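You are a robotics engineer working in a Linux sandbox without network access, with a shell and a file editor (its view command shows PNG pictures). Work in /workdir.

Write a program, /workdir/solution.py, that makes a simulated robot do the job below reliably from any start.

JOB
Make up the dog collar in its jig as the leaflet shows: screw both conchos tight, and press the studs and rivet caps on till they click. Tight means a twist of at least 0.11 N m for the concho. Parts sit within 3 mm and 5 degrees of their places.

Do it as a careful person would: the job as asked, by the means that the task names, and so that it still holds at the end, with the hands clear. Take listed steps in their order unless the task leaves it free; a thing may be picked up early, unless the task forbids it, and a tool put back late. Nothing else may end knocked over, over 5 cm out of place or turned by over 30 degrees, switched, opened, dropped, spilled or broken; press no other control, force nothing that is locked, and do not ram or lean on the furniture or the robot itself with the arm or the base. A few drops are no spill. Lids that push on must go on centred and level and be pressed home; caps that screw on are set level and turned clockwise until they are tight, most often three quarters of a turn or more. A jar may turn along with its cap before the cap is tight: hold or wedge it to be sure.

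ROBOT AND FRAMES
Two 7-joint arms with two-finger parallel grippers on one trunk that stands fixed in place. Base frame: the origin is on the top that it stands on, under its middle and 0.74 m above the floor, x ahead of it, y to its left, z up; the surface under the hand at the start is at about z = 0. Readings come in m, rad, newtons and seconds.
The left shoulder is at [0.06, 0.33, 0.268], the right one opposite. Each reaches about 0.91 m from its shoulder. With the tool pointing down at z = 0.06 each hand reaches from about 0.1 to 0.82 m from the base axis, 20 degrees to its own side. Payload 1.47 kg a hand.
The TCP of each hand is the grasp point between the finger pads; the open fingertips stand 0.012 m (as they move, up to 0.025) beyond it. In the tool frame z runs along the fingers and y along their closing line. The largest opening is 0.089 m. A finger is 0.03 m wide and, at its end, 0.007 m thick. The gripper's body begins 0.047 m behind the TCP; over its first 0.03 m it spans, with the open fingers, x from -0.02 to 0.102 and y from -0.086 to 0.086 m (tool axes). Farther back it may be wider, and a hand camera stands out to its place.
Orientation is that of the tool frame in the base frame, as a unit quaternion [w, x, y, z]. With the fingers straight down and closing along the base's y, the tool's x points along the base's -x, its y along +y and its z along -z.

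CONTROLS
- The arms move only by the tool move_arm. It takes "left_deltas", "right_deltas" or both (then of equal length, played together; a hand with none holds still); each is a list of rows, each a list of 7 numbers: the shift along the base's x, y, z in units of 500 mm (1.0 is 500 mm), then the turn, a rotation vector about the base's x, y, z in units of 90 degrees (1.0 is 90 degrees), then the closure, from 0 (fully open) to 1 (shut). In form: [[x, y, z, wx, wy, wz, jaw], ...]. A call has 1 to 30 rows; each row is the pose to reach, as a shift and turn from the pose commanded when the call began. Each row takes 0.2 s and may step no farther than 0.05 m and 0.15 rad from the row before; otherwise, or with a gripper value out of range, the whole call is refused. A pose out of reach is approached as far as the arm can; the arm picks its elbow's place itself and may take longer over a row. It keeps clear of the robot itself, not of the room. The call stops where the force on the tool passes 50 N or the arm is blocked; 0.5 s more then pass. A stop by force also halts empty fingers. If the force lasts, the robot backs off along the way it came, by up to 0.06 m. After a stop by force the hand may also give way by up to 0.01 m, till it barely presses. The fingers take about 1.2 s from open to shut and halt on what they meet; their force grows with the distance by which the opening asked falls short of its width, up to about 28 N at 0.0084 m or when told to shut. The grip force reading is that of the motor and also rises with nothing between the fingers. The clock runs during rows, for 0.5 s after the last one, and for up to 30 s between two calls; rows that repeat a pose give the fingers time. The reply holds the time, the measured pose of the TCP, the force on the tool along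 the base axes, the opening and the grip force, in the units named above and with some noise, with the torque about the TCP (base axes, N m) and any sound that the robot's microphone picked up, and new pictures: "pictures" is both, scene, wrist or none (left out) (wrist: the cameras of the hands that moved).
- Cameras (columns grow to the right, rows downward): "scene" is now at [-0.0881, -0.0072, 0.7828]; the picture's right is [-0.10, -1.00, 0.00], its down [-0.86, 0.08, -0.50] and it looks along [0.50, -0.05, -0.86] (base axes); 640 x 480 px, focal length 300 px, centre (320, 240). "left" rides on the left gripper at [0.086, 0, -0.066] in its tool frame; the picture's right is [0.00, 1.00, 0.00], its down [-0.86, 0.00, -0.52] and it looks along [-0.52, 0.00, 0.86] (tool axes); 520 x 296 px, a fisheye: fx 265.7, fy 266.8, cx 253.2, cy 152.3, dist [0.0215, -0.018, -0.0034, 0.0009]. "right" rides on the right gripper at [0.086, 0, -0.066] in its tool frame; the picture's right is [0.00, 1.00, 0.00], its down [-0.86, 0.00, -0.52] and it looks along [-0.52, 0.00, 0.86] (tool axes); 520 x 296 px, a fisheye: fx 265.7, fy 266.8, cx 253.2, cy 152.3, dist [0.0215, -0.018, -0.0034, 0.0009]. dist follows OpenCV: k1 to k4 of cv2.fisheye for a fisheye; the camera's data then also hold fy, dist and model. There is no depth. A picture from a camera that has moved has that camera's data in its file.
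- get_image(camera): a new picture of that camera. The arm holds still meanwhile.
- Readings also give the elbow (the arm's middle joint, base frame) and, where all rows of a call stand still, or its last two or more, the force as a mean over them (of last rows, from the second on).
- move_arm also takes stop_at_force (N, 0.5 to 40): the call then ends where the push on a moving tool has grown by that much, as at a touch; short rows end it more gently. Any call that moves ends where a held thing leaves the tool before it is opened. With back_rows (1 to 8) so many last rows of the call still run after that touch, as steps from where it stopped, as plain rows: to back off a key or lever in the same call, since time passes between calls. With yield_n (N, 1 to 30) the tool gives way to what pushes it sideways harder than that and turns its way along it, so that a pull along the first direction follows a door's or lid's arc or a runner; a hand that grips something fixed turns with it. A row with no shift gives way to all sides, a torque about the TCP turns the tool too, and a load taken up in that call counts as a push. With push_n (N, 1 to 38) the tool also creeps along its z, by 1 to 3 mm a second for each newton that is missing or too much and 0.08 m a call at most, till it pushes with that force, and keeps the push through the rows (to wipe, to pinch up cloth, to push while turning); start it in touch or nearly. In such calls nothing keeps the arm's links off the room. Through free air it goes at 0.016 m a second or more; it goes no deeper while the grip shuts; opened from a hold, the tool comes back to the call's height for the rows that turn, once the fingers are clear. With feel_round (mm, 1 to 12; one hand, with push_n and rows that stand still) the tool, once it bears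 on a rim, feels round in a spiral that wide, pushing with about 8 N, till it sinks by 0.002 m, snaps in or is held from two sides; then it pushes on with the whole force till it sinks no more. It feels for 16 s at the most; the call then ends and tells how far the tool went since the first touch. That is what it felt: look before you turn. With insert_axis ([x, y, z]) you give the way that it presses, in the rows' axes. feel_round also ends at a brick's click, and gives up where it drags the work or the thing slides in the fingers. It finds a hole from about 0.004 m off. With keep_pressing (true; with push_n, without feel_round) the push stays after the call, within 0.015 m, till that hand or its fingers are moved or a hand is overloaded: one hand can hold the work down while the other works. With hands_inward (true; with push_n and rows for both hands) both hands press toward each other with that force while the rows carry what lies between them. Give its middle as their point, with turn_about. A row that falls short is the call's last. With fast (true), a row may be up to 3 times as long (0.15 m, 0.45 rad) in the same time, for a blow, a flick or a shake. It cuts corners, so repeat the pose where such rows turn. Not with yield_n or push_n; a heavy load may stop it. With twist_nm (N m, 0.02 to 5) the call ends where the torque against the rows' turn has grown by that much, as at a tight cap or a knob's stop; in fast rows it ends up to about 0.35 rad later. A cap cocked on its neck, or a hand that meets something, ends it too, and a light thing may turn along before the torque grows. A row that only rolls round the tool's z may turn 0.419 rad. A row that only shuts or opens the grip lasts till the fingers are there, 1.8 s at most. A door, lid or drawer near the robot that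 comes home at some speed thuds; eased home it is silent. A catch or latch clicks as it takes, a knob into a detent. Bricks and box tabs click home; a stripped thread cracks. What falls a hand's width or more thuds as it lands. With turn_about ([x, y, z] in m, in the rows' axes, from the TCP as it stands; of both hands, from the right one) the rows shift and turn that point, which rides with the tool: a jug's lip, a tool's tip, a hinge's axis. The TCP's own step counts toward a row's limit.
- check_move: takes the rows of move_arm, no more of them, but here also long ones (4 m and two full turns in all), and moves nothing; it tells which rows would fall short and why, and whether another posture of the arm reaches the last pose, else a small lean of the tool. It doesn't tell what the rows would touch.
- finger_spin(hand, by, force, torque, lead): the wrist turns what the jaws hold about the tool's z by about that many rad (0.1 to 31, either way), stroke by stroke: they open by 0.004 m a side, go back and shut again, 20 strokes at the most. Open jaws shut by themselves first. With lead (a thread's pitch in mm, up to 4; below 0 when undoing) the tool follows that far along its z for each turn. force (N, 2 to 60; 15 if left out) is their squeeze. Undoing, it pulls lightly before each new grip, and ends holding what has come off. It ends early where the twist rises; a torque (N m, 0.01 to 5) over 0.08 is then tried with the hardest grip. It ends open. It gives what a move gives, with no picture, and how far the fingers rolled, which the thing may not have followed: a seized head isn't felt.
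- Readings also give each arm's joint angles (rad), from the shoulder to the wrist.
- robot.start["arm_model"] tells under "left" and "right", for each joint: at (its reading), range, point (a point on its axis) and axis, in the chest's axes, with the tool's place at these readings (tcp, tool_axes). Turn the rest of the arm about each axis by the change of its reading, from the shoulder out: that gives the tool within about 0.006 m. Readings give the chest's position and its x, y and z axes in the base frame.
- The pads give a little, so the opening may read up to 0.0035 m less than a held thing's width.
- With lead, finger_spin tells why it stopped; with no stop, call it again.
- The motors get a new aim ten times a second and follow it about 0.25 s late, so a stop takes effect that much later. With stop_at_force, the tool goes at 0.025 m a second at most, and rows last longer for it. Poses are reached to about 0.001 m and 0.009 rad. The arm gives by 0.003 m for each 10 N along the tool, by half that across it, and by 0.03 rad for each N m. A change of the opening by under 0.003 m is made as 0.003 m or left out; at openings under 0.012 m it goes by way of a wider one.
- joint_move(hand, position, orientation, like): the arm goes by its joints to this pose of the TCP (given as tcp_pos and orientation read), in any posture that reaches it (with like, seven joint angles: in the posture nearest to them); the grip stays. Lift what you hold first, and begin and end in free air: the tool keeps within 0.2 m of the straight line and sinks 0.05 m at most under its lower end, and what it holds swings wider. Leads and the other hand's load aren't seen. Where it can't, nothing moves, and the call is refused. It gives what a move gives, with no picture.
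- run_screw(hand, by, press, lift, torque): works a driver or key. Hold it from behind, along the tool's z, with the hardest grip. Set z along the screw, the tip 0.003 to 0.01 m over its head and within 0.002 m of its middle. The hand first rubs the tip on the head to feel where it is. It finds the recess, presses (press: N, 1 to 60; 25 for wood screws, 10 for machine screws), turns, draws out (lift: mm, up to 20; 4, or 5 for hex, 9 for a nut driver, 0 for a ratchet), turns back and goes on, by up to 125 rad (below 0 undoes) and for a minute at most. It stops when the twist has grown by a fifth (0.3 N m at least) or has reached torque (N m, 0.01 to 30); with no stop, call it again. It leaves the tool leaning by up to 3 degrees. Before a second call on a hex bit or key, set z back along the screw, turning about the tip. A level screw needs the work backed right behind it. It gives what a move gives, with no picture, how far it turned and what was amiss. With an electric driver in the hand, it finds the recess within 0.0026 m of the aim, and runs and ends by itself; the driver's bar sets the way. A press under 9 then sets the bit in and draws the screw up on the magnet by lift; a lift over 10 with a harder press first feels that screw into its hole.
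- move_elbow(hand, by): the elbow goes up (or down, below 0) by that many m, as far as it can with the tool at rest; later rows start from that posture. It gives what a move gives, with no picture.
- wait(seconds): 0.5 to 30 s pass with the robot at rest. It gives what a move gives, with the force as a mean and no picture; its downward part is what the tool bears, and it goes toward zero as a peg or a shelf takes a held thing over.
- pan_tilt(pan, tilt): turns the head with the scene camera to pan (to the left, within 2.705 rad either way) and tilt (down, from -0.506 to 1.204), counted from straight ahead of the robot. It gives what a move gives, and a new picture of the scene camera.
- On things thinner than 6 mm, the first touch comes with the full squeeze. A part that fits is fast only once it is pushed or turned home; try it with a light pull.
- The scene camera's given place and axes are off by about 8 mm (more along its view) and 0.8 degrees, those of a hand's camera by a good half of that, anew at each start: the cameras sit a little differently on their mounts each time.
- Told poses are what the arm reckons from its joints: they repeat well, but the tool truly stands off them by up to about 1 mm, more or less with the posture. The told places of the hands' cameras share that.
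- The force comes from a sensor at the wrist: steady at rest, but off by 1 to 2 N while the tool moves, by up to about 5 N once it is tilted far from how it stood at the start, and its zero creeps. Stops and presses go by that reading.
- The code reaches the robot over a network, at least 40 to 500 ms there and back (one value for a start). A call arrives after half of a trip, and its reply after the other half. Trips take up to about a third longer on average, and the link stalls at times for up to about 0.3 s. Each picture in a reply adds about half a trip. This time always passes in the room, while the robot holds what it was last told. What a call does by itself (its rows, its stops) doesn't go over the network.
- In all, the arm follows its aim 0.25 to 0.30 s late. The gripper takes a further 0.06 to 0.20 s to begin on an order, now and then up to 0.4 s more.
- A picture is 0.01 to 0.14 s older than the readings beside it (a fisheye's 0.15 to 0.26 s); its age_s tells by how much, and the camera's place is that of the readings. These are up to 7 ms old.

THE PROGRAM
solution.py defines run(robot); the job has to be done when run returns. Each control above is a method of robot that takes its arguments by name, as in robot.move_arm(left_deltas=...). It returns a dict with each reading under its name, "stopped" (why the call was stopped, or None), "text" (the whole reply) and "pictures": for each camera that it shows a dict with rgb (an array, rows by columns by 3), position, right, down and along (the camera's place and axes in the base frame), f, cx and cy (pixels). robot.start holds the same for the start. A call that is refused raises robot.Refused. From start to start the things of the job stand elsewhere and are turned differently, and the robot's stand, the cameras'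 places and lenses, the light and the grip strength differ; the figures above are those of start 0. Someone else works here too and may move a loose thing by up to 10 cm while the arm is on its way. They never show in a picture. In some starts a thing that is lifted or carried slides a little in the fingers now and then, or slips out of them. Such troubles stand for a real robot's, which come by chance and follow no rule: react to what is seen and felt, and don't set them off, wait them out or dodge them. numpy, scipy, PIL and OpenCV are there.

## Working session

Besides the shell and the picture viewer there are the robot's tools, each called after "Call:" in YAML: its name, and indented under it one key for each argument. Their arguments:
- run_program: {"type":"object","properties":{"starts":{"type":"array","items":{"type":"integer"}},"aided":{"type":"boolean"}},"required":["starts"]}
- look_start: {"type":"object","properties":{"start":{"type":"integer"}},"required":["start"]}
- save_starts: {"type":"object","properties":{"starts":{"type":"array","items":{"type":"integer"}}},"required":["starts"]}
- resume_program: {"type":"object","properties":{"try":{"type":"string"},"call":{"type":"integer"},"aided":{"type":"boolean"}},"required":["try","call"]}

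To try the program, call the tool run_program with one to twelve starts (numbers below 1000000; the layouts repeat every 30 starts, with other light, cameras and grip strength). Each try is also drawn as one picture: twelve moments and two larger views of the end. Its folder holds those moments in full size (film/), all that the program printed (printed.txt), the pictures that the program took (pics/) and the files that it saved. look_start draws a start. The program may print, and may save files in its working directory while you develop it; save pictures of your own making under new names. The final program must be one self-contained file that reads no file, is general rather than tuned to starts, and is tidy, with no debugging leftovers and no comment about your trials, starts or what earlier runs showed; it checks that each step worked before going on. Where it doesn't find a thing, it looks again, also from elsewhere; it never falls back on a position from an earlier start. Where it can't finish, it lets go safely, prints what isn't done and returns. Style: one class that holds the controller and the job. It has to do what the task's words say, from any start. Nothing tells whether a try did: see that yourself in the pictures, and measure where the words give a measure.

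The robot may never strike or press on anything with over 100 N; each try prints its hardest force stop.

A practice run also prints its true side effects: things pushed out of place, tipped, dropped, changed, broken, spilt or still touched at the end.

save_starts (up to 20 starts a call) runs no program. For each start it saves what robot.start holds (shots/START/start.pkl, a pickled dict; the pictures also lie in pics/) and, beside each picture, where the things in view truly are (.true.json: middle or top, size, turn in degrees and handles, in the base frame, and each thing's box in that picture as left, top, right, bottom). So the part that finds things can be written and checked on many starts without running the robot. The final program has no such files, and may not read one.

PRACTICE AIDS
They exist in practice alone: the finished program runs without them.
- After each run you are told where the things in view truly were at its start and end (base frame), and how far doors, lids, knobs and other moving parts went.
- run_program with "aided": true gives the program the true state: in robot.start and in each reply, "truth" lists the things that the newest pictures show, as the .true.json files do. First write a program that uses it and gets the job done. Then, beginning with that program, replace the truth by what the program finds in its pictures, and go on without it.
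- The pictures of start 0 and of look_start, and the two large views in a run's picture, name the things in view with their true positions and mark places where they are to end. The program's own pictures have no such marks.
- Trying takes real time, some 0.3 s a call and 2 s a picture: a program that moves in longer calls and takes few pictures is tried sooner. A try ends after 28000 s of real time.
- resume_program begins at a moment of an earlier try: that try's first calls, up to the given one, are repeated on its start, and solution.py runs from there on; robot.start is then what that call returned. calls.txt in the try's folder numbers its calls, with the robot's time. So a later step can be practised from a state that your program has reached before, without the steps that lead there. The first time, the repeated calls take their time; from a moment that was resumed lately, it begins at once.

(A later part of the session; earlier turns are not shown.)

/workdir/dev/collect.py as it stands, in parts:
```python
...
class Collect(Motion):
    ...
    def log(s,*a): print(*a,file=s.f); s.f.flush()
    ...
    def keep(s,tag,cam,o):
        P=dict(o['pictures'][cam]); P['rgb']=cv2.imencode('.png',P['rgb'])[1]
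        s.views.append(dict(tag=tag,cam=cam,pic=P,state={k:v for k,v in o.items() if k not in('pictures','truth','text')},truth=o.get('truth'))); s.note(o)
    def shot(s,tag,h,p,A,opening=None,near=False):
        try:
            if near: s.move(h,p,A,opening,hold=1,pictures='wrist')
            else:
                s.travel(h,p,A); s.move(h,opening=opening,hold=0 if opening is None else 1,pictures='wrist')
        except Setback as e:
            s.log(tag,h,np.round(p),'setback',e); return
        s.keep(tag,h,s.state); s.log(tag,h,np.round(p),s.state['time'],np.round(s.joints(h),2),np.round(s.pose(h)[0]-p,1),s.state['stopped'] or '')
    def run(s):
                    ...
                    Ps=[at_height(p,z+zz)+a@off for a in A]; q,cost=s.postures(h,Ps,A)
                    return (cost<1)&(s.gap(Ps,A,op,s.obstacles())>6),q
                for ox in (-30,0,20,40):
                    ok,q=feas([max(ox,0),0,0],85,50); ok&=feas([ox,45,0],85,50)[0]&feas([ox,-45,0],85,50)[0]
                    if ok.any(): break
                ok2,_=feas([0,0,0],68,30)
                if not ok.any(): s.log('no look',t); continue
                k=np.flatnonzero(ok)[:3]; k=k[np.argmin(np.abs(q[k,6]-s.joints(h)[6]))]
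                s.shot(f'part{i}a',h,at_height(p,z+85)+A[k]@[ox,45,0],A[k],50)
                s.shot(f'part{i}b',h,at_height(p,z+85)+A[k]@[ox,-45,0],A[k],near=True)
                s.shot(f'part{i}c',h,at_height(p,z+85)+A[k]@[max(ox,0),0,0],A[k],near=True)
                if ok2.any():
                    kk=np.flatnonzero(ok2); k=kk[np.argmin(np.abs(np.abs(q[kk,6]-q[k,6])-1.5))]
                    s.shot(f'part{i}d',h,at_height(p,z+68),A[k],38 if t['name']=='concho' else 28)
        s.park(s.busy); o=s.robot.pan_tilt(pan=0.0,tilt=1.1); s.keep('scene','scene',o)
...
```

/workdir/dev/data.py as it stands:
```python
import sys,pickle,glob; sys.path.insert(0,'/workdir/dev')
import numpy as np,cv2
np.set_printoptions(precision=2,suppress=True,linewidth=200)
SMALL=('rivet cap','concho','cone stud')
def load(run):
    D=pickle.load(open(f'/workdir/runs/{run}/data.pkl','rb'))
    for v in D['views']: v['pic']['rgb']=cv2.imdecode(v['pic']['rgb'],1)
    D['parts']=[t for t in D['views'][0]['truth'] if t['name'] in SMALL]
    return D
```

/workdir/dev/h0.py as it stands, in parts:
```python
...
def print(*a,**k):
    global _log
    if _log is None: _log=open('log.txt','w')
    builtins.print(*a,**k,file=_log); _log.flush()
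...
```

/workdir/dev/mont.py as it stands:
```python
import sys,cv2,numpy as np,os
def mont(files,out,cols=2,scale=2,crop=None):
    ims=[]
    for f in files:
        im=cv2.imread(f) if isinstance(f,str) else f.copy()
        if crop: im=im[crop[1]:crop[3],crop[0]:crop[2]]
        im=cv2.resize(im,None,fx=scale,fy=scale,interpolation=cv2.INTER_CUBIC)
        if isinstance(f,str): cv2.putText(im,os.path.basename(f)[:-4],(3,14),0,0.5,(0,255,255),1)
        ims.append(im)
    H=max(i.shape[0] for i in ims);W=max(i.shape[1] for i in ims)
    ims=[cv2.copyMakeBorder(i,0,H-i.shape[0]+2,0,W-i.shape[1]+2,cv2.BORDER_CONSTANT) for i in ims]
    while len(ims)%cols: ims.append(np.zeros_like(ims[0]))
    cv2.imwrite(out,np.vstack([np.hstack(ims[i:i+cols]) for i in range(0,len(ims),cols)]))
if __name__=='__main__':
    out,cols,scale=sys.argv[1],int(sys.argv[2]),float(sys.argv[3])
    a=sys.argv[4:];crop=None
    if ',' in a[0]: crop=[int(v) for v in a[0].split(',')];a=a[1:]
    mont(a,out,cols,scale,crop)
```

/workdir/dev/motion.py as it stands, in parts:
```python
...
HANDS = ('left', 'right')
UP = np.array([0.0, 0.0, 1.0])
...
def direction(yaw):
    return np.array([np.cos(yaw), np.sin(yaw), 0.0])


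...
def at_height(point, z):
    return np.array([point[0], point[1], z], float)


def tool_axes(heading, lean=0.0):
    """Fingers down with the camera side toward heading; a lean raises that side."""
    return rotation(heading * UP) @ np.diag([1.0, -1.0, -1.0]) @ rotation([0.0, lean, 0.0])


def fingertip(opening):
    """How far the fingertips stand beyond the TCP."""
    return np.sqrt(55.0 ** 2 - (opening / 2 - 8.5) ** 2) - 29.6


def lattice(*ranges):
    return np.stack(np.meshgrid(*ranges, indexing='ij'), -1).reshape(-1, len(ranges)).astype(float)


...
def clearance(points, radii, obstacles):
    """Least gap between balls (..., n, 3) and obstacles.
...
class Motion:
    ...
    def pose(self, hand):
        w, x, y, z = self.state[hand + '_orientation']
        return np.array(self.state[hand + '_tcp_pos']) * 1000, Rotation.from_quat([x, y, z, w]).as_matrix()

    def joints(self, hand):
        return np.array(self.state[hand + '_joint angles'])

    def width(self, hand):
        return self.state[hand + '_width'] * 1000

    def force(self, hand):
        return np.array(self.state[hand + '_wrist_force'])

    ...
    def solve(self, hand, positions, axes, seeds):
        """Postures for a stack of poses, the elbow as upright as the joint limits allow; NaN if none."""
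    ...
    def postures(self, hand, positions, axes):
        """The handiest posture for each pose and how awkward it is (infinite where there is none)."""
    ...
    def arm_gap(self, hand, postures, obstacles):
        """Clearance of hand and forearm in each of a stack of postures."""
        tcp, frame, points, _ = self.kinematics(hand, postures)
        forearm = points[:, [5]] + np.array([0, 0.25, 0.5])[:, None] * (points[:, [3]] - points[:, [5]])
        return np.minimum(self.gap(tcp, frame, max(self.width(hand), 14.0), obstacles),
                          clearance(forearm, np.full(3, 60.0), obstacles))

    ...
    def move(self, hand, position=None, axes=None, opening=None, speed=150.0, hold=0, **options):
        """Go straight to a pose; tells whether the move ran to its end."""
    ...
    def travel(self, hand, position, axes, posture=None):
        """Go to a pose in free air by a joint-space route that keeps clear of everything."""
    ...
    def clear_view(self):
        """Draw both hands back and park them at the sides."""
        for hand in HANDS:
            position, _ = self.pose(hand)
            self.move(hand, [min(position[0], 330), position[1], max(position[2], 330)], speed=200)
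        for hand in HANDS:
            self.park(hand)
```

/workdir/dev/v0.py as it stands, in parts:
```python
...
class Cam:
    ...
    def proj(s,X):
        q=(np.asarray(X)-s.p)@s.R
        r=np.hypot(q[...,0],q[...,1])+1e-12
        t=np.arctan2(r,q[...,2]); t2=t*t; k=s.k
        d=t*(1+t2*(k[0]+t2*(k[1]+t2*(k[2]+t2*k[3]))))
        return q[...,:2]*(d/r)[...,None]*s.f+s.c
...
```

View /workdir/view/a.png

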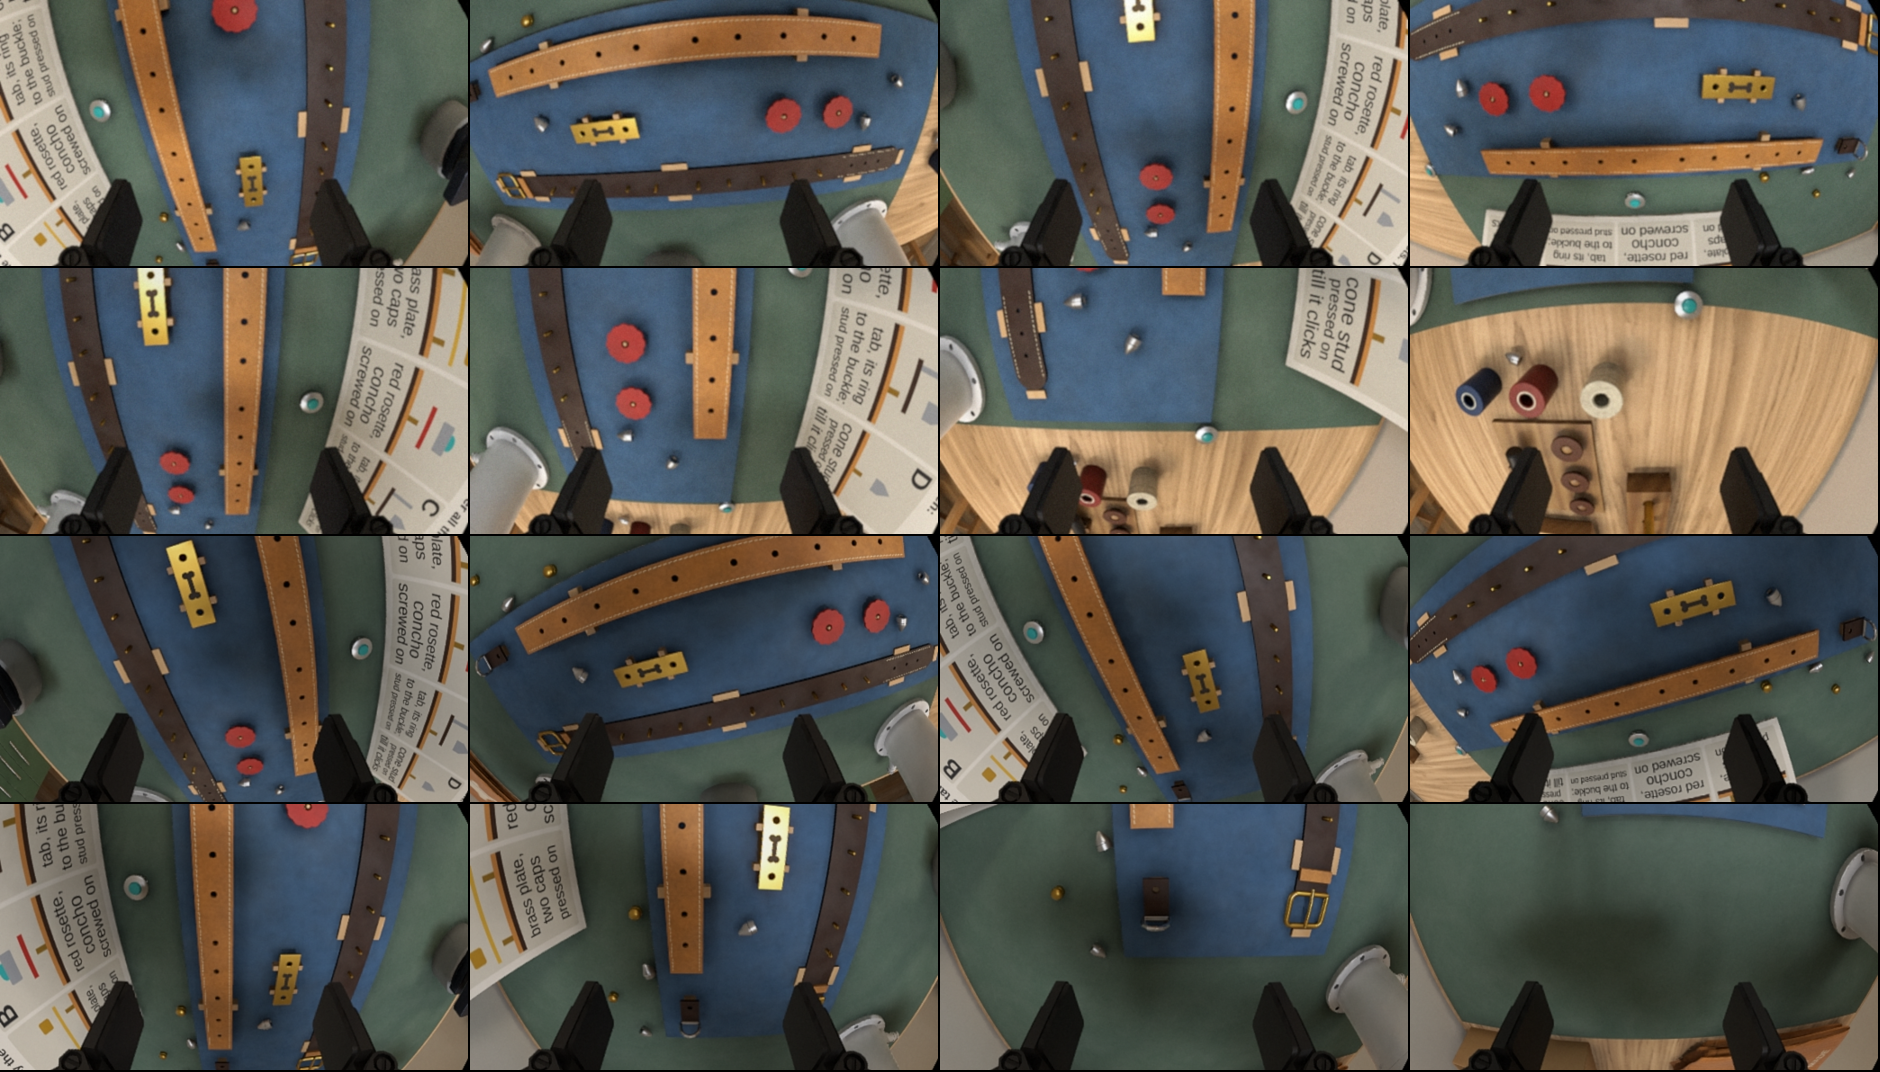

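```bash
cd /workdir && cat > dev/cam.py <<'E'
import numpy as np,cv2
from scipy.spatial.transform import Rotation
E
cat > /tmp/a.py <<'E'
import sys; sys.path.insert(0,'dev')
from data import *
from mont import mont
from v0 import Cam
import glob,os
ims=[]
for run in ['012_start33','012_start57','012_start58','011_start59']:
    D=load(run)
    for i,t in enumerate(D['parts']):
        row=[]
        for v in D['views']:
            if v['tag'] in (f'part{i}a',f'part{i}b',f'part{i}c',f'part{i}d'):
                C=Cam(v['pic']); uv=C.proj(np.array(t['centre']))
                im=cv2.getRectSubPix(v['pic']['rgb'][...,::-1].copy(),(80,80),tuple(map(float,uv)))
                row.append(im)
        while len(row)<4: row.append(np.zeros((80,80,3),np.uint8))
        im=cv2.resize(np.hstack(row),None,fx=1.5,fy=1.5,interpolation=cv2.INTER_CUBIC); cv2.putText(im,f"{t['name'][-4:]} {t['tilt']}",(2,12),0,0.45,(0,255,255),1)
        ims.append(im)
mont(ims,'view/a.png',4,1)
E
python3 /tmp/a.py
```

```text
(no output)
```

View /workdir/view/a.png

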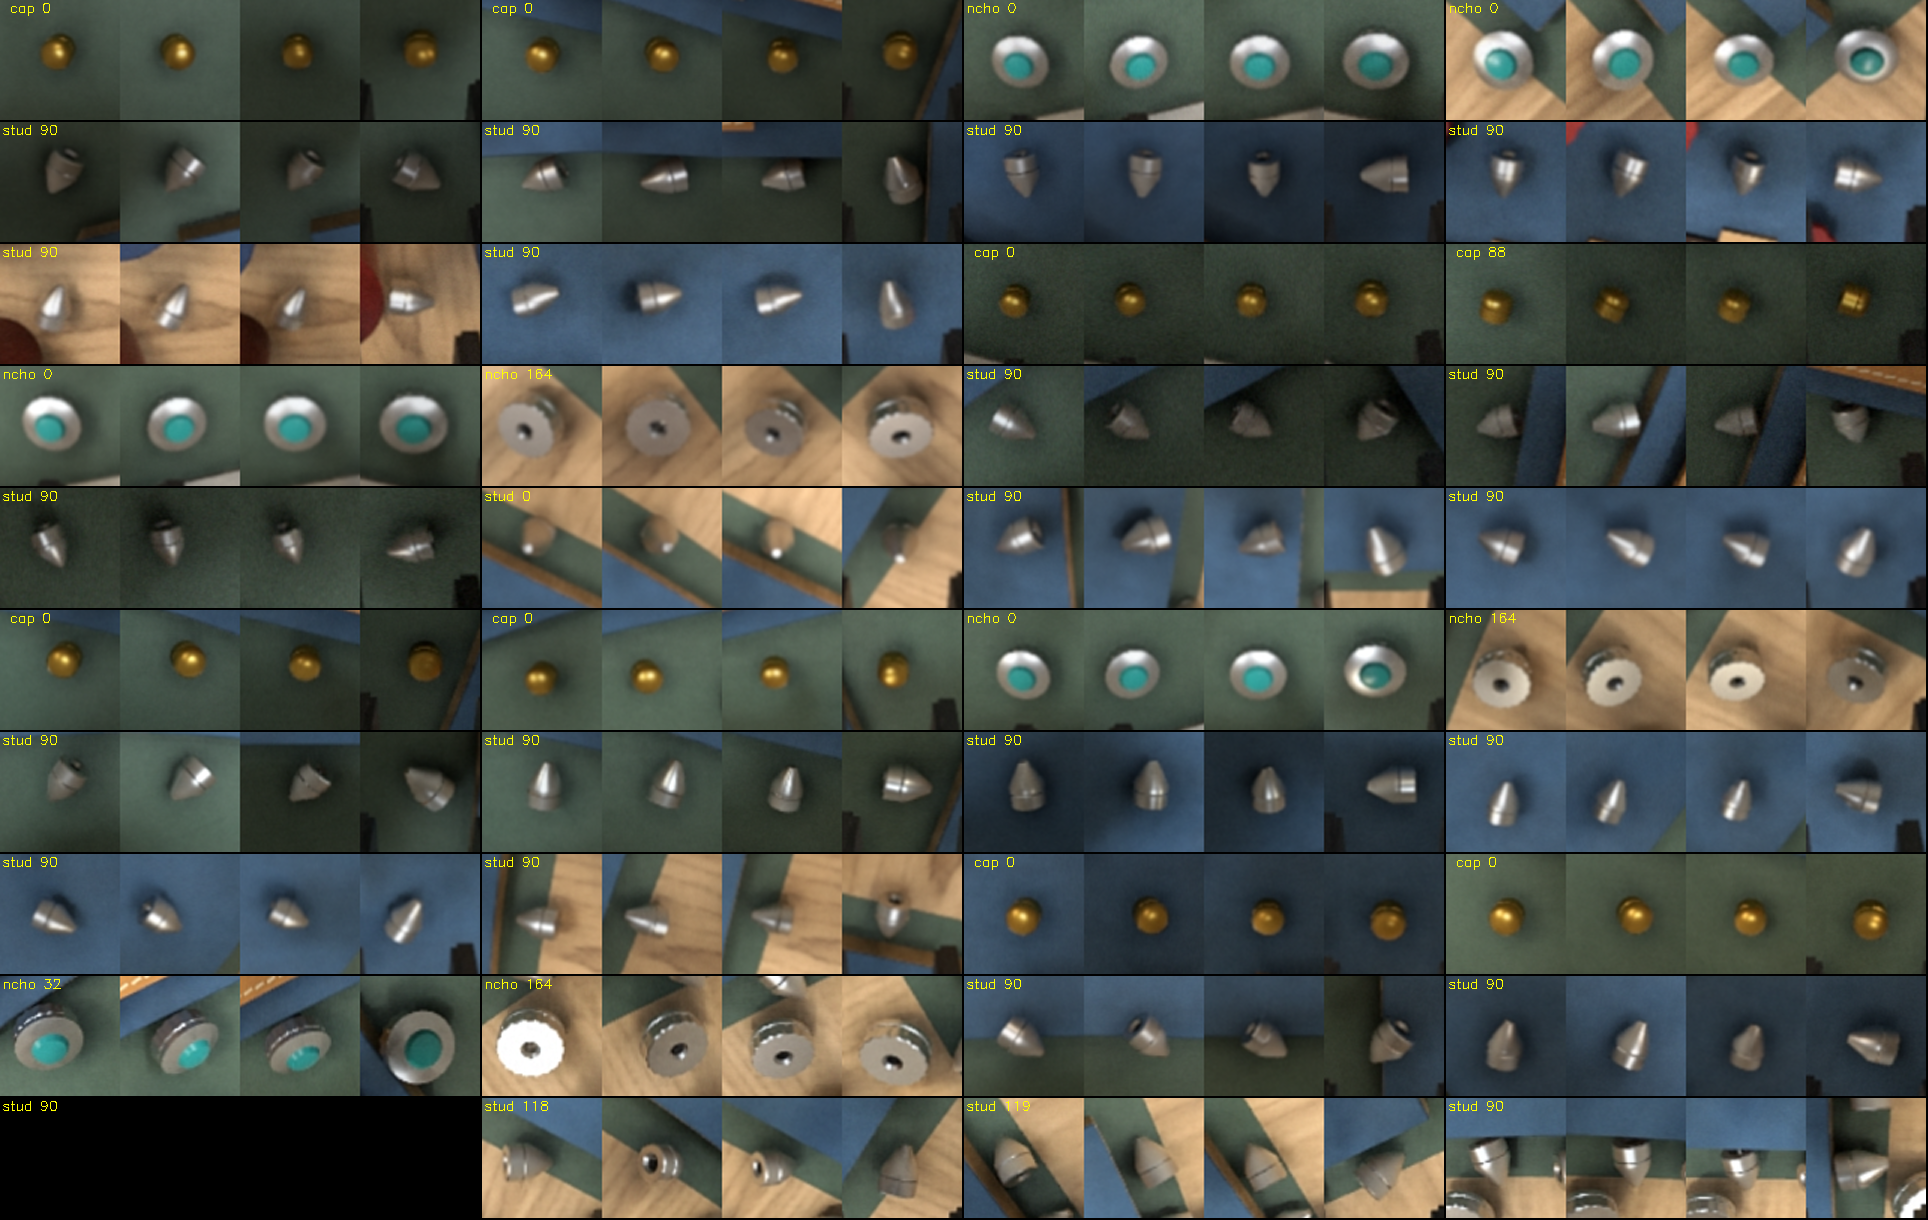

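```bash
cd /workdir && cat > dev/t4.py <<'E'
import sys,pickle,traceback; sys.path.insert(0,'/workdir/dev')
from motion import *
from types import SimpleNamespace as NS
from collect import Collect
KIND={'rivet cap':'cap','concho':'concho','cone stud':'stud'}
PROFILES={'stud':[(-9,7),(-2.5,7),(9,1.5)],'cap':[(-6,6.5),(0,6.5),(4,4.6),(6,1)],'concho':[(-7,12.5),(2,12.5),(7,3)]}
GRIP={'stud':-5.7,'cap':-3,'concho':-3}
def extent(kind,axis,toward):
    h,r=np.array(PROFILES[kind],float).T
    c=np.sum(axis*toward,-1)[...,None]
    return (h*c+r*np.sqrt(np.maximum(1-c*c,0))).max(-1)
def mk(t):
    ti,y=np.radians([t['tilt'],t['yaw']])
    return NS(kind=KIND[t['name']],centre=np.array(t['centre'])*1000,axis=np.sin(ti)*direction(y)+np.cos(ti)*UP,t=t)
class T(Collect):
    parts=[]
    def obstacles(s,skip=None):
        O=[(0,0,0,2000,2000,0,0),(60,330,0,0,0,60,330),(60,-330,0,0,0,60,330),(40,0,0,0,0,55,800)]
        if s.tent:
            x,y,_=np.array(s.tent['centre'])*1000; a=np.radians(s.tent['yaw'])
            O+=[(x,y,a,210,80*(1-k/12),0,265*(k+1)/12) for k in range(12)]
        if s.busy_board is not None:
            bx,by=s.busy_board
            for x,y,l,w,r,t in [(0,0,117.5,330,0,12),(-70,0,28,300,0,17),(-70,12,0,166,3,29),(83,0,17,200,0,26),(83,120,24,4,0,22),(83,-120,24,4,0,22),(8,75,17,36,0,23),(8,-100,0,0,18,24),(8,-160,0,0,18,24),(81,262,11,20,0,25),(81,278,14,3,0,52),(-100,-425,0,0,19,44),(-30,-425,0,0,19,44),(40,-425,0,0,19,44),(-45,-560,65,85,0,42)]:
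                O.append((bx+x,by+y,0,l,w,r,t))
        for p in s.parts:
            if p is not skip and p is not s.held: O.append((*p.centre[:2],0,0,0,13 if p.kind=='concho' else 9,p.centre[2]+extent(p.kind,p.axis,UP)))
        return O
    held=None
    def plan(s,part,maxlean):
        grip=part.centre+part.axis*GRIP[part.kind]; w=2*PROFILES[part.kind][0][1]
        yaw=np.arctan2(part.axis[1],part.axis[0])
        G=lattice([yaw,yaw+np.pi],np.radians(np.arange(-30,31,5)),np.arange(-11,12,2),[3,4,5,6,7.5,9,11])
        A=np.array([tool_axes(a,b) for a,b in G[:,:2]])
        seat=np.c_[G[:,2],0*G[:,2],fingertip(w)-G[:,3]]
        P=grip-np.einsum('nij,nj->ni',A,seat)
        O=s.obstacles(part)
        gap=np.minimum(s.gap(P,A,w,O),s.gap(P,A,w+9,O))
        at=np.einsum('nji,j->ni',A,part.axis); ct=seat-at*GRIP[part.kind]
        phi=np.arctan2(at[:,0],-at[:,2])
        L=np.where(phi>-1.0,np.clip(phi,-0.4,maxlean),G[:,1])
        down=np.c_[-np.sin(L),0*L,np.cos(L)]
        low=np.sum(ct*down,1)+extent(part.kind,at,down); fin=15*np.abs(np.sin(L))+fingertip(w)*np.cos(L)
        drop=np.maximum(fin+0.8-low,0)
        res=np.degrees(np.abs(phi-L))
        cost=np.maximum(res-20,0)*0.5+0.05*res+2*drop+3*np.maximum(5-G[:,3],0)+2*np.maximum(np.abs(G[:,2])-9,0)+4*np.maximum(5.5-gap,0)+3*np.abs(G[:,1])
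        cost[gap<2]=np.inf
        k=np.argsort(cost)[:60]; k=k[np.isfinite(cost[k])]
        best=None
        for h in HANDS:
            q,c=s.postures(h,P[k],A[k]); c=c*3+cost[k]+(h!=s.busy)
            j=np.argmin(c)
            if best is None or c[j]<best[0]: best=(c[j],h,k[j],q[j])
        c,h,k,q=best
        s.log('plan',part.kind,part.t['tilt'],h,'cost %.1f'%c,'lean',np.degrees(G[k,1]).round(),'ox,d',G[k,2:],'gap %.1f'%gap[k],'L %.0f res %.0f drop %.1f'%(np.degrees(L[k]),res[k],drop[k]),np.round(q,2))
        return NS(hand=h,P=P[k],A=A[k],q=q,w=w,L=L[k],ct=ct[k],at=at[k],height=max(low[k],fin[k]+0.8))
    def stage(s,g):
        bx,by=s.busy_board
        G=lattice(bx+np.array([-20,5,30]),by+np.arange(-60,31,15),np.arange(24)*np.pi/12)
        A=np.array([tool_axes(a,g.L) for a in G[:,2]]); P=np.c_[G[:,:2],0*G[:,0]]-A@g.ct; P[:,2]=12+g.height
        O=s.obstacles()
        room=clearance(np.c_[G[:,:2],0*G[:,0]][:,None],np.zeros(1),O[:1][:0]+[o for o in O if o[6]>13])
        gap=s.gap(P+4*UP,A,g.w+16,O)
        k=np.flatnonzero((gap>6)&(room>25)); k=k[np.argsort(-np.minimum(room[k],40)-np.minimum(gap[k],15))][:150]
        q,c=s.postures(g.hand,P[k],A[k]); ok=np.isfinite(c)
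        c[ok]+=np.where(s.arm_gap(g.hand,q[ok],[o for o in O if o[6]>30 or o[6]==0])>8,0,np.inf)+0.3*np.abs(q[ok]-s.joints(g.hand)).max(1)-0.05*np.minimum(room[k][ok],40)
        j=np.argmin(c); s.log(' stage',G[k[j],:2]-[bx,by],np.degrees(G[k[j],2]).round(),'c %.2f gap %.1f room %.0f'%(c[j],gap[k[j]],room[k[j]]),np.round(q[j],2),len(k),ok.sum())
        return P[k[j]],A[k[j]],q[j],G[k[j]]
    def near(s,kind,c):
        T=[mk(t) for t in s.state['truth'] if KIND.get(t['name'])==kind]
        return min(T,key=lambda p:np.linalg.norm(p.centre[:2]-c[:2]))
    def looks(s,h,c,tag,z):
        H=np.arange(24)*np.pi/12; A=np.array([tool_axes(a) for a in H])
        q,cost=s.postures(h,[at_height(c,z+75)]*24,A); k=np.argmin(cost+0.3*np.abs(q-s.joints(h)).max(1))
        s.shot(tag+'a',h,at_height(c,z+75)+A[k]@[0,45,0],A[k],50)
        s.shot(tag+'b',h,at_height(c,z+75)+A[k]@[0,-45,0],A[k],near=True)
        s.shot(tag+'c',h,at_height(c,z+75)+A[k]@[-30,0,0],A[k],near=True)
    def turn(s,part,i,maxlean):
        g=s.plan(part,maxlean); h=g.hand
        s.travel(h,g.P+45*UP,g.A,s.solve(h,[g.P+45*UP],g.A[None],[g.q])[0])
        s.move(h,g.P+14*UP,opening=g.w+9,hold=3)
        ok=s.move(h,g.P,stop_at_force=6,hold=1)
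        s.log(' down',ok,np.round(s.pose(h)[0]-g.P,1),s.force(h))
        s.move(h,opening=0); s.held=part
        s.move(h,g.P+45*UP,pictures='wrist'); s.keep(f'held{i}',h,s.state)
        n=s.near(part.kind,s.pose(h)[0]); s.log(' held w %.1f'%s.width(h),'in tool',np.round((n.centre-s.pose(h)[0])@g.A,1),'plan',np.round(g.ct,1),n.t['tilt'])
        P,A,q,spot=s.stage(g)
        s.travel(h,P+30*UP,A,s.solve(h,[P+30*UP],A[None],[q])[0])
        s.move(h,P+10*UP)
        ok=s.move(h,P,stop_at_force=4,hold=1)
        s.log(' set',ok,np.round(s.pose(h)[0]-P,1),s.force(h),np.round(s.joints(h),2),s.state['time'])
        s.move(h,opening=g.w+14,hold=3); s.held=None
        s.move(h,P+35*UP)
        s.looks(h,spot,f'turned{i}',12)
        n=s.near(part.kind,spot); d=n.centre-at_height(spot,0)
        s.log(' RESULT',n.t['tilt'],n.t['yaw'],'moved along heading %.1f across %.1f z %.0f'%(d@direction(spot[2]),d@direction(spot[2]+np.pi/2),d[2]))
        part.centre=n.centre; part.t=n.t; part.axis=n.axis
        if n.t['tilt']>20: part.axis=np.sin(np.radians(n.t['tilt']))*direction(spot[2])+np.cos(np.radians(n.t['tilt']))*UP
    def away(s,part,n):
        bx,by=s.busy_board; h=s.busy; w=2*PROFILES[part.kind][0][1]
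        H=np.arange(24)*np.pi/12; A=np.array([tool_axes(a) for a in H]); P=at_height(part.centre,13+fingertip(w))
        to=at_height([bx+45,by+(-1)**n*(50+22*n)],P[2]); to[0]-=0 
        q,cost=s.postures(h,[P]*24,A); k=np.argmin(cost+0.3*np.abs(q-s.joints(h)).max(1)+9*(s.gap([P]*24,A,w+9,s.obstacles(part))<4)+9*(np.abs(np.cos(H))>0.1))
        s.travel(h,P+40*UP,A[k]); s.move(h,P+10*UP,opening=w+9,hold=3); s.move(h,P,stop_at_force=6); s.move(h,opening=0); s.move(h,P+40*UP,pictures='wrist'); s.keep('upheld',h,s.state)
        to=at_height([bx-36,by-140+50*n],P[2])
        s.move(h,to+40*UP); s.move(h,to+8*UP); s.move(h,to,stop_at_force=5); s.move(h,opening=w+5,hold=2); s.move(h,to+60*UP)
        part.centre=at_height(to,part.centre[2])
    def run(s):
        s.start_truth=s.robot.start['truth']
        s.clear_view()
        o=s.robot.pan_tilt(pan=0.0,tilt=1.1); s.state=o; s.keep('scene','scene',o); T=o['truth']
        c=np.array([t['centre'] for t in T if t['name']=='tan face strap'][0])*1000-[83,0,0]; s.busy_board=c[:2]
        s.parts=[mk(t) for t in T if t['name'] in KIND]
        todo=sorted([p for p in s.parts if p.t['tilt']>20],key=lambda p:(p.kind=='stud',p.t['tilt']==90))[:4]
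        for i,p in enumerate(todo):
            try:
                for k in range(3):
                    s.turn(p,f'{i}_{k}',np.radians(66))
                    if p.t['tilt']<20: break
                if p.kind=='stud' and p.t['tilt']<20: s.away(p,i)
            except Setback as e: s.log('setback',e)
def run(robot):
    c=T(robot)
    try: c.run()
    except Exception: c.log(traceback.format_exc()); print('failed')
    pickle.dump(dict(views=c.views,start_truth=c.start_truth),open('data.pkl','wb'))
E
cat > solution.py <<'E'
import sys; sys.path.insert(0,'/workdir/dev')
from t4 import run
E
cat > /tmp/a.py <<'E'
import json,glob
for s in range(30):
    T=json.load(open(glob.glob(f'/workdir/shots/{s}/pics/*scene*.true.json')[0]))
    T=T if isinstance(T,list) else T.get('things',T)
    print(s,[(t['name'][-4:],t['tilt']) for t in T if t['name'] in('rivet cap','concho','cone stud') and t['tilt'] not in (0,) and not(t['name']=='cone stud' and t['tilt']==90)],end='; ')
E
python3 /tmp/a.py
```

```text
0 [('ncho', 38), ('stud', 119)]; 1 [('stud', 92)]; 2 [('ncho', 33), ('stud', 118)]; 3 []; 4 [('ncho', 37), ('stud', 118)]; 5 []; 6 [('stud', 119)]; 7 []; 8 [('stud', 92), ('stud', 119)]; 9 []; 10 [('stud', 118)]; 11 [('stud', 118)]; 12 [(' cap', 88)]; 13 []; 14 []; 15 []; 16 [('stud', 154)]; 17 [('ncho', 32), ('stud', 118)]; 18 []; 19 [('stud', 119)]; 20 []; 21 [('ncho', 36)]; 22 []; 23 [('stud', 101), ('stud', 119)]; 24 []; 25 []; 26 []; 27 [(' cap', 88), ('ncho', 164)]; 28 [('ncho', 164)]; 29 [('ncho', 32), ('ncho', 164), ('stud', 118), ('stud', 119)]; 
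```

Call:
run_program:
  starts: [33,57,59]
  aided: true

```text
start 33: the program ran to its end; ended at 25 s after 12 calls; force stops 0; side effects: collar stud1 is still touched; picture: runs/013_start33/film.png
truly, at the start (base frame, m): tan face strap middle [0.363, -0.055, 0.024], turned -90.0 degrees; brass collar plate middle [0.288, 0.02, 0.022], turned -90.0 degrees; red rosette middle [0.288, -0.155, 0.023], turned -90.0 degrees; red rosette middle [0.288, -0.215, 0.023], turned -90.0 degrees; lead ring tab middle [0.361, 0.207, 0.036], turned -90.0 degrees; rivet cap middle [0.461, 0.203, 0.006], turned -157.0 degrees; rivet cap middle [0.413, 0.086, 0.006], turned 100.0 degrees; concho middle [0.439, -0.082, 0.007], turned 102.0 degrees; concho middle [0.395, -0.405, 0.007], turned -67.0 degrees; cone stud middle [0.426, 0.271, 0.007], turned -137.0 degrees; cone stud middle [0.408, 0.155, 0.007], turned -72.0 degrees; cone stud middle [0.305, 0.097, 0.019], turned 32.0 degrees; cone stud middle [0.271, -0.257, 0.019], turned -179.0 degrees; cone stud middle [0.224, -0.45, 0.007], turned -114.0 degrees; cone stud middle [0.319, -0.298, 0.019], turned -122.0 degrees; collar leaflet middle [0.55, -0.109, 0.133], turned -90.0 degrees
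truly, at the end (base frame, m): tan face strap middle [0.363, -0.055, 0.024], turned -90.0 degrees; brass collar plate middle [0.288, 0.02, 0.022], turned -90.0 degrees; red rosette middle [0.288, -0.155, 0.023], turned -90.0 degrees; red rosette middle [0.288, -0.215, 0.023], turned -90.0 degrees; lead ring tab middle [0.361, 0.207, 0.036], turned -90.0 degrees; rivet cap middle [0.461, 0.203, 0.006], turned -157.0 degrees; rivet cap middle [0.413, 0.086, 0.006], turned 100.0 degrees; concho middle [0.439, -0.082, 0.007], turned 102.0 degrees; concho middle [0.395, -0.405, 0.007], turned -67.0 degrees; cone stud middle [0.358, 0.071, 0.173], turned -91.0 degrees; cone stud middle [0.408, 0.155, 0.007], turned -72.0 degrees; cone stud middle [0.271, -0.257, 0.019], turned -179.0 degrees; cone stud middle [0.224, -0.45, 0.007], turned -114.0 degrees; cone stud middle [0.319, -0.298, 0.019], turned -122.0 degrees; clamp bolt middle [0.205, -0.624, 0.03], turned -36.0 degrees; red sewing spool middle [0.25, -0.48, 0.022], turned -90.0 degrees
failed

start 57: the program ran to its end; ended at 176 s after 85 calls; force stops 0; side effects: none; picture: runs/013_start57/film.png
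truly, at the start (base frame, m): tan face strap middle [0.413, -0.005, 0.024], turned -90.0 degrees; brass collar plate middle [0.338, 0.07, 0.022], turned -90.0 degrees; red rosette middle [0.338, -0.105, 0.023], turned -90.0 degrees; red rosette middle [0.338, -0.165, 0.023], turned -90.0 degrees; lead ring tab middle [0.411, 0.257, 0.036], turned -90.0 degrees; rivet cap middle [0.489, 0.054, 0.006], turned -1.0 degrees; rivet cap middle [0.481, 0.114, 0.006], turned -111.0 degrees; concho middle [0.489, -0.085, 0.007], turned -78.0 degrees; concho middle [0.268, -0.372, 0.007], turned -112.0 degrees; cone stud middle [0.315, 0.343, 0.007], turned 116.0 degrees; cone stud middle [0.459, 0.156, 0.007], turned -61.0 degrees; cone stud middle [0.502, 0.252, 0.007], turned -133.0 degrees; cone stud middle [0.377, -0.349, 0.009], turned -117.0 degrees; cone stud middle [0.418, -0.317, 0.019], turned 113.0 degrees; cone stud middle [0.343, -0.221, 0.019], turned 126.0 degrees; collar leaflet middle [0.604, -0.039, 0.133], turned -91.0 degrees
truly, at the end (base frame, m): tan face strap middle [0.414, -0.005, 0.024], turned -90.0 degrees; brass collar plate middle [0.338, 0.07, 0.022], turned -90.0 degrees; red rosette middle [0.338, -0.105, 0.023], turned -90.0 degrees; red rosette middle [0.338, -0.165, 0.023], turned -90.0 degrees; lead ring tab middle [0.411, 0.257, 0.036], turned -90.0 degrees; rivet cap middle [0.489, 0.054, 0.006], turned -1.0 degrees; rivet cap middle [0.336, -0.035, 0.018], turned -136.0 degrees; concho middle [0.489, -0.085, 0.007], turned -78.0 degrees; concho middle [0.366, -0.026, 0.019], turned -92.0 degrees; cone stud middle [0.315, 0.343, 0.007], turned 116.0 degrees; cone stud middle [0.459, 0.156, 0.007], turned -61.0 degrees; cone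 stud middle [0.502, 0.252, 0.007], turned -133.0 degrees; cone stud middle [0.343, -0.221, 0.019], turned 126.0 degrees; collar board middle [0.33, -0.005, 0.013], turned -90.0 degrees; collar strap middle [0.26, -0.002, 0.02], turned -90.0 degrees; collar leaflet middle [0.604, -0.039, 0.133], turned -91.0 degrees
failed

start 59: the program ran to its end; ended at 35 s after 19 calls; force stops 0; side effects: none; picture: runs/013_start59/film.png
truly, at the start (base frame, m): tan face strap middle [0.413, -0.005, 0.024], turned -90.0 degrees; brass collar plate middle [0.338, 0.07, 0.022], turned -90.0 degrees; red rosette middle [0.338, -0.105, 0.023], turned -90.0 degrees; red rosette middle [0.338, -0.165, 0.023], turned -90.0 degrees; lead ring tab middle [0.411, 0.257, 0.036], turned -90.0 degrees; rivet cap middle [0.371, 0.236, 0.018], turned 126.0 degrees; rivet cap middle [0.481, 0.128, 0.006], turned 111.0 degrees; concho middle [0.461, -0.094, 0.012], turned -7.0 degrees; concho middle [0.375, -0.369, 0.007], turned 124.0 degrees; cone stud middle [0.331, 0.323, 0.019], turned 142.0 degrees; cone stud middle [0.352, 0.191, 0.019], turned -77.0 degrees; cone stud middle [0.504, -0.044, 0.007], turned -37.0 degrees; cone stud middle [0.336, -0.351, 0.006], turned -76.0 degrees; cone stud middle [0.423, -0.348, 0.006], turned 108.0 degrees; cone stud middle [0.391, -0.346, 0.007], turned -164.0 degrees; collar board middle [0.33, -0.005, 0.013], turned -90.0 degrees
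truly, at the end (base frame, m): tan face strap middle [0.413, -0.005, 0.024], turned -90.0 degrees; brass collar plate middle [0.338, 0.07, 0.022], turned -90.0 degrees; red rosette middle [0.338, -0.105, 0.023], turned -90.0 degrees; red rosette middle [0.338, -0.165, 0.023], turned -90.0 degrees; lead ring tab middle [0.411, 0.257, 0.036], turned -90.0 degrees; rivet cap middle [0.371, 0.236, 0.018], turned 126.0 degrees; rivet cap middle [0.481, 0.128, 0.006], turned 111.0 degrees; concho middle [0.334, -0.035, 0.019], turned 1.0 degrees; concho middle [0.375, -0.369, 0.007], turned 124.0 degrees; cone stud middle [0.331, 0.323, 0.019], turned 142.0 degrees; cone stud middle [0.352, 0.191, 0.019], turned -77.0 degrees; cone stud middle [0.504, -0.044, 0.007], turned -37.0 degrees; cone stud middle [0.336, -0.351, 0.006], turned -76.0 degrees; cone stud middle [0.423, -0.348, 0.006], turned 108.0 degrees; cone stud middle [0.391, -0.346, 0.007], turned -164.0 degrees; collar board middle [0.33, -0.005, 0.013], turned -90.0 degrees
failed
```

```bash
cd /workdir && for s in 33 57 59; do echo == $s; grep -v '^turned' runs/013_start$s/log.txt | cut -c1-220; done
```

```text
== 33
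plan stud 90 left cost 18.1 lean 0.0 ox,d [-5.  5.] gap 5.1 L 66 res 24 drop 6.1 [ 0.16  0.11  0.    2.61 -0.    0.43 -2.23]
 down True [-0.  -0.2 -0.3] [0.2 0.1 0.1]
 held w 17.9 in tool [-0.5  0.5 20.2] plan [ 0.7 -0.  20.4] 90
 stage [  5. -30.] 285.0 c -1.25 gap 11.3 room 47 [ 0.82  0.87  0.    2.63 -0.44 -1.48 -0.17] 54 45
setback the left arm cannot get there: it found no way there; nothing moved
Traceback (most recent call last):
  File "/workdir/dev/t4.py", line 124, in run
    try: c.run()
         ~~~~~^^
  File "/workdir/dev/t4.py", line 118, in run
    s.turn(p,f'{i}_{k}',np.radians(66))
    ~~~~~~^^^^^^^^^^^^^^^^^^^^^^^^^^^^^
  File "/workdir/dev/t4.py", line 79, in turn
    g=s.plan(part,maxlean); h=g.hand
  File "/workdir/dev/t4.py", line 52, in plan
    j=np.argmin(c)
ValueError: attempt to get argmin of an empty sequence

== 57
plan cap 88 left cost 9.8 lean 0.0 ox,d [-9.  5.] gap 5.4 L 66 res 22 drop 3.1 [ 0.49  0.36 -0.    2.23  0.    0.55 -1.45]
 down True [-0.2 -0.2 -0.1] [ 0.   0.1 -0.2]
 held w 11.6 in tool [-6.6  0.4 19.4] plan [-6.  -0.  20.3] 88
 stage [  5. -30.] 225.0 c -1.31 gap 7.6 room 47 [ 0.44  0.65  0.    2.01  1.08  1.35 -2.69] 78 74
 set False [-0.2 -0.1  5.8] [-0.8  0.3 -0.5] [ 0.41  0.64  0.04  2.02  1.06  1.34 -2.67] 31.6
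 RESULT 88 40.0 moved along heading -3.5 across -0.7 z 18
plan cap 88 left cost 8.8 lean 0.0 ox,d [-9.  5.] gap 5.4 L 66 res 22 drop 3.1 [ 0.93  0.29  0.    2.3   0.    0.56 -1.43]
 down True [ 0.1 -0.1  0. ] [-0.1  0.1 -0.3]
 held w 11.6 in tool [-5.9  1.1 20.1] plan [-6.  -0.  20.3] 88
 stage [  5. -30.] 225.0 c -1.30 gap 7.6 room 47 [ 0.44  0.65  0.    2.01  1.08  1.35 -2.69] 78 74
 set False [-0.1 -0.3  5.8] [-1.4 -0.4  0.6] [ 0.41  0.64  0.04  2.02  1.06  1.34 -2.67] 62.5
 RESULT 88 -145.0 moved along heading -14.1 across 1.4 z 18
plan cap 88 left cost 8.8 lean 0.0 ox,d [-9.  5.] gap 5.4 L 66 res 22 drop 3.1 [ 0.91  0.29 -0.    2.29  0.    0.56 -1.45]
 down True [ 0.4 -0.2  0.1] [-0.4 -0.4 -0.1]
 held w 11.6 in tool [-5.9 -0.2 20.3] plan [-6.  -0.  20.3] 89
 stage [  5. -30.] 225.0 c -1.31 gap 7.6 room 47 [ 0.44  0.65  0.    2.01  1.08  1.35 -2.69] 78 74
 set False [0.4 0.1 5.6] [-1.   0.3  1.5] [ 0.38  0.64  0.06  2.02  1.05  1.32 -2.66] 93.4
 RESULT 90 -136.0 moved along heading -0.7 across 0.7 z 18
plan concho 164 right cost 48.1 lean 5.0 ox,d [-5.  5.] gap 6.8 L 66 res 103 drop 0.0 [-0.17 -0.43 -0.    3.13 -0.19  0.46  1.96]
 down True [-0.2  0.6 -0.3] [ 0.3 -0.3 -0.5]
 held w 25.2 in tool [-3.2 -0.3 23.5] plan [-4.4 -0.  23.2] 164
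 stage [30.  0.] 300.0 c -0.79 gap 8.3 room 29 [ 1.26  0.83 -0.    1.66 -0.75  1.62  2.67] 9 9
 set True [ 0.2 -0.2 -0. ] [-0.1  0.  -0.6] [ 1.26  0.83 -0.01  1.66 -0.74  1.61  2.67] 130.3
 RESULT 164 -70.0 moved along heading 6.2 across -1.3 z 19
plan concho 164 right cost 64.9 lean -30.0 ox,d [9. 6.] gap 2.8 L 66 res 68 drop 12.1 [0.64 0.26 0.   2.36 0.91 0.68 0.91]
 down True [ 0.3 -0.3 -0.4] [ 0.4 -0.4 -0.4]
 held w 25.2 in tool [11.3 -0.2 21.4] plan [11.2  0.  21.3] 165
 stage [30.  0.] 285.0 c -0.80 gap 6.4 room 29 [ 1.19  0.98  0.    1.37 -0.6   1.81  2.69] 7 7
 set True [-0.4 -0.5  0. ] [ 0.1  0.  -0.5] [ 1.19  0.98  0.    1.37 -0.6   1.81  2.69] 162.2
 RESULT 180 -92.0 moved along heading 21.8 across 0.4 z 19
Traceback (most recent call last):
  File "/workdir/dev/t4.py", line 124, in run
    try: c.run()
         ~~~~~^^
  File "/workdir/dev/t4.py", line 118, in run
    s.turn(p,f'{i}_{k}',np.radians(66))
    ~~~~~~^^^^^^^^^^^^^^^^^^^^^^^^^^^^^
  File "/workdir/dev/t4.py", line 79, in turn
    g=s.plan(part,maxlean); h=g.hand
  File "/workdir/dev/t4.py", line 52, in plan
    j=np.argmin(c)
ValueError: attempt to get argmin of an empty sequence

== 59
plan concho 32 left cost 6.7 lean -5.0 ox,d [11.  5.] gap 5.4 L -23 res 14 drop 0.0 [ 0.82  0.62 -0.    1.8  -0.09  0.66 -2.37]
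 down True [-0.4 -0.4 -0.3] [ 0.2 -0.1 -0.2]
 held w 25.9 in tool [ 8.2  1.  18.3] plan [ 9.2  0.  17.9] 32
 stage [  5. -30.] 180.0 c -1.42 gap 24.0 room 47 [ 0.98  0.24 -0.    2.41 -0.92  0.42 -1.33] 150 150
 set True [-0.2  0.3  0.1] [ 0.2 -0.5 -0.5] [ 0.99  0.24 -0.01  2.41 -0.92  0.42 -1.33] 24.5
 RESULT 0 1.0 moved along heading 1.0 across 0.0 z 19
Traceback (most recent call last):
  File "/workdir/dev/t4.py", line 124, in run
    try: c.run()
         ~~~~~^^
  File "/workdir/dev/t4.py", line 118, in run
    s.turn(p,f'{i}_{k}',np.radians(66))
    ~~~~~~^^^^^^^^^^^^^^^^^^^^^^^^^^^^^
  File "/workdir/dev/t4.py", line 79, in turn
    g=s.plan(part,maxlean); h=g.hand
  File "/workdir/dev/t4.py", line 52, in plan
    j=np.argmin(c)
ValueError: attempt to get argmin of an empty sequence
```

View /workdir/runs/013_start57/film.png

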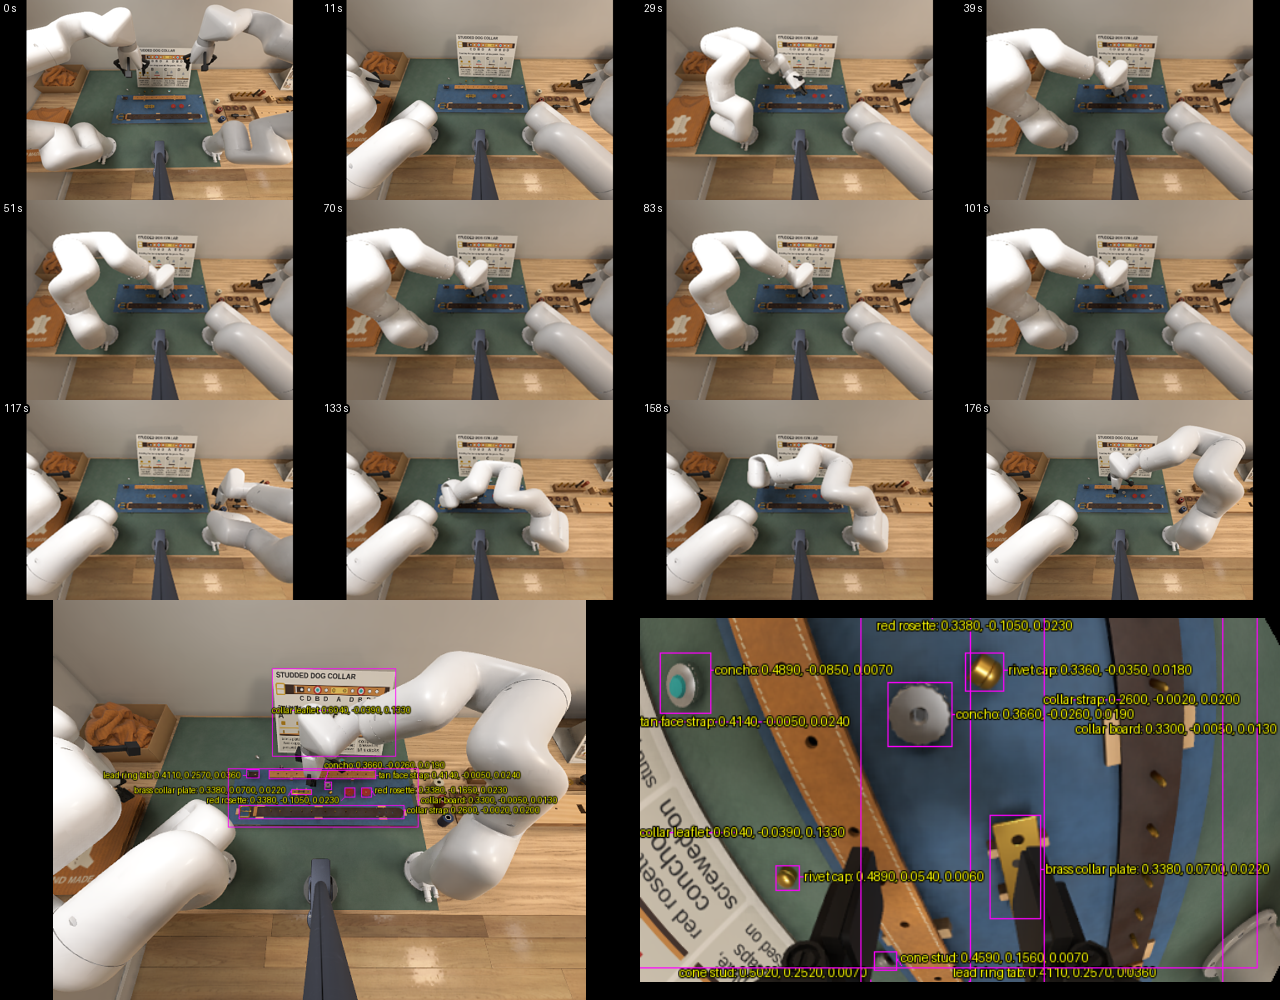

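```bash
cd /workdir && ls runs/013_start57/film; sed -n 1,30p runs/013_start57/calls.txt | cut -c1-200
```

```text
00_0s.png
01_11s.png
02_29s.png
03_39s.png
04_51s.png
05_70s.png
06_83s.png
07_101s.png
08_117s.png
09_133s.png
10_158s.png
11_176s.png
1 1.0 s move_arm
2 2.7 s move_arm
3 5.9 s joint_move
4 9.5 s joint_move
5 11.0 s pan_tilt
6 14.8 s joint_move
7 17.0 s joint_move
8 19.0 s move_arm
9 20.9 s move_arm
10 22.5 s move_arm
11 23.9 s move_arm
12 27.2 s joint_move
13 28.8 s joint_move
14 30.1 s move_arm
15 31.6 s move_arm
16 33.9 s move_arm
17 35.1 s move_arm
18 37.6 s joint_move
19 39.3 s joint_move
20 41.1 s move_arm
21 43.1 s move_arm
22 45.0 s move_arm
23 47.6 s joint_move
24 49.7 s move_arm
25 51.5 s move_arm
26 53.3 s move_arm
27 54.7 s move_arm
28 58.0 s joint_move
29 59.6 s joint_move
30 60.9 s move_arm
```

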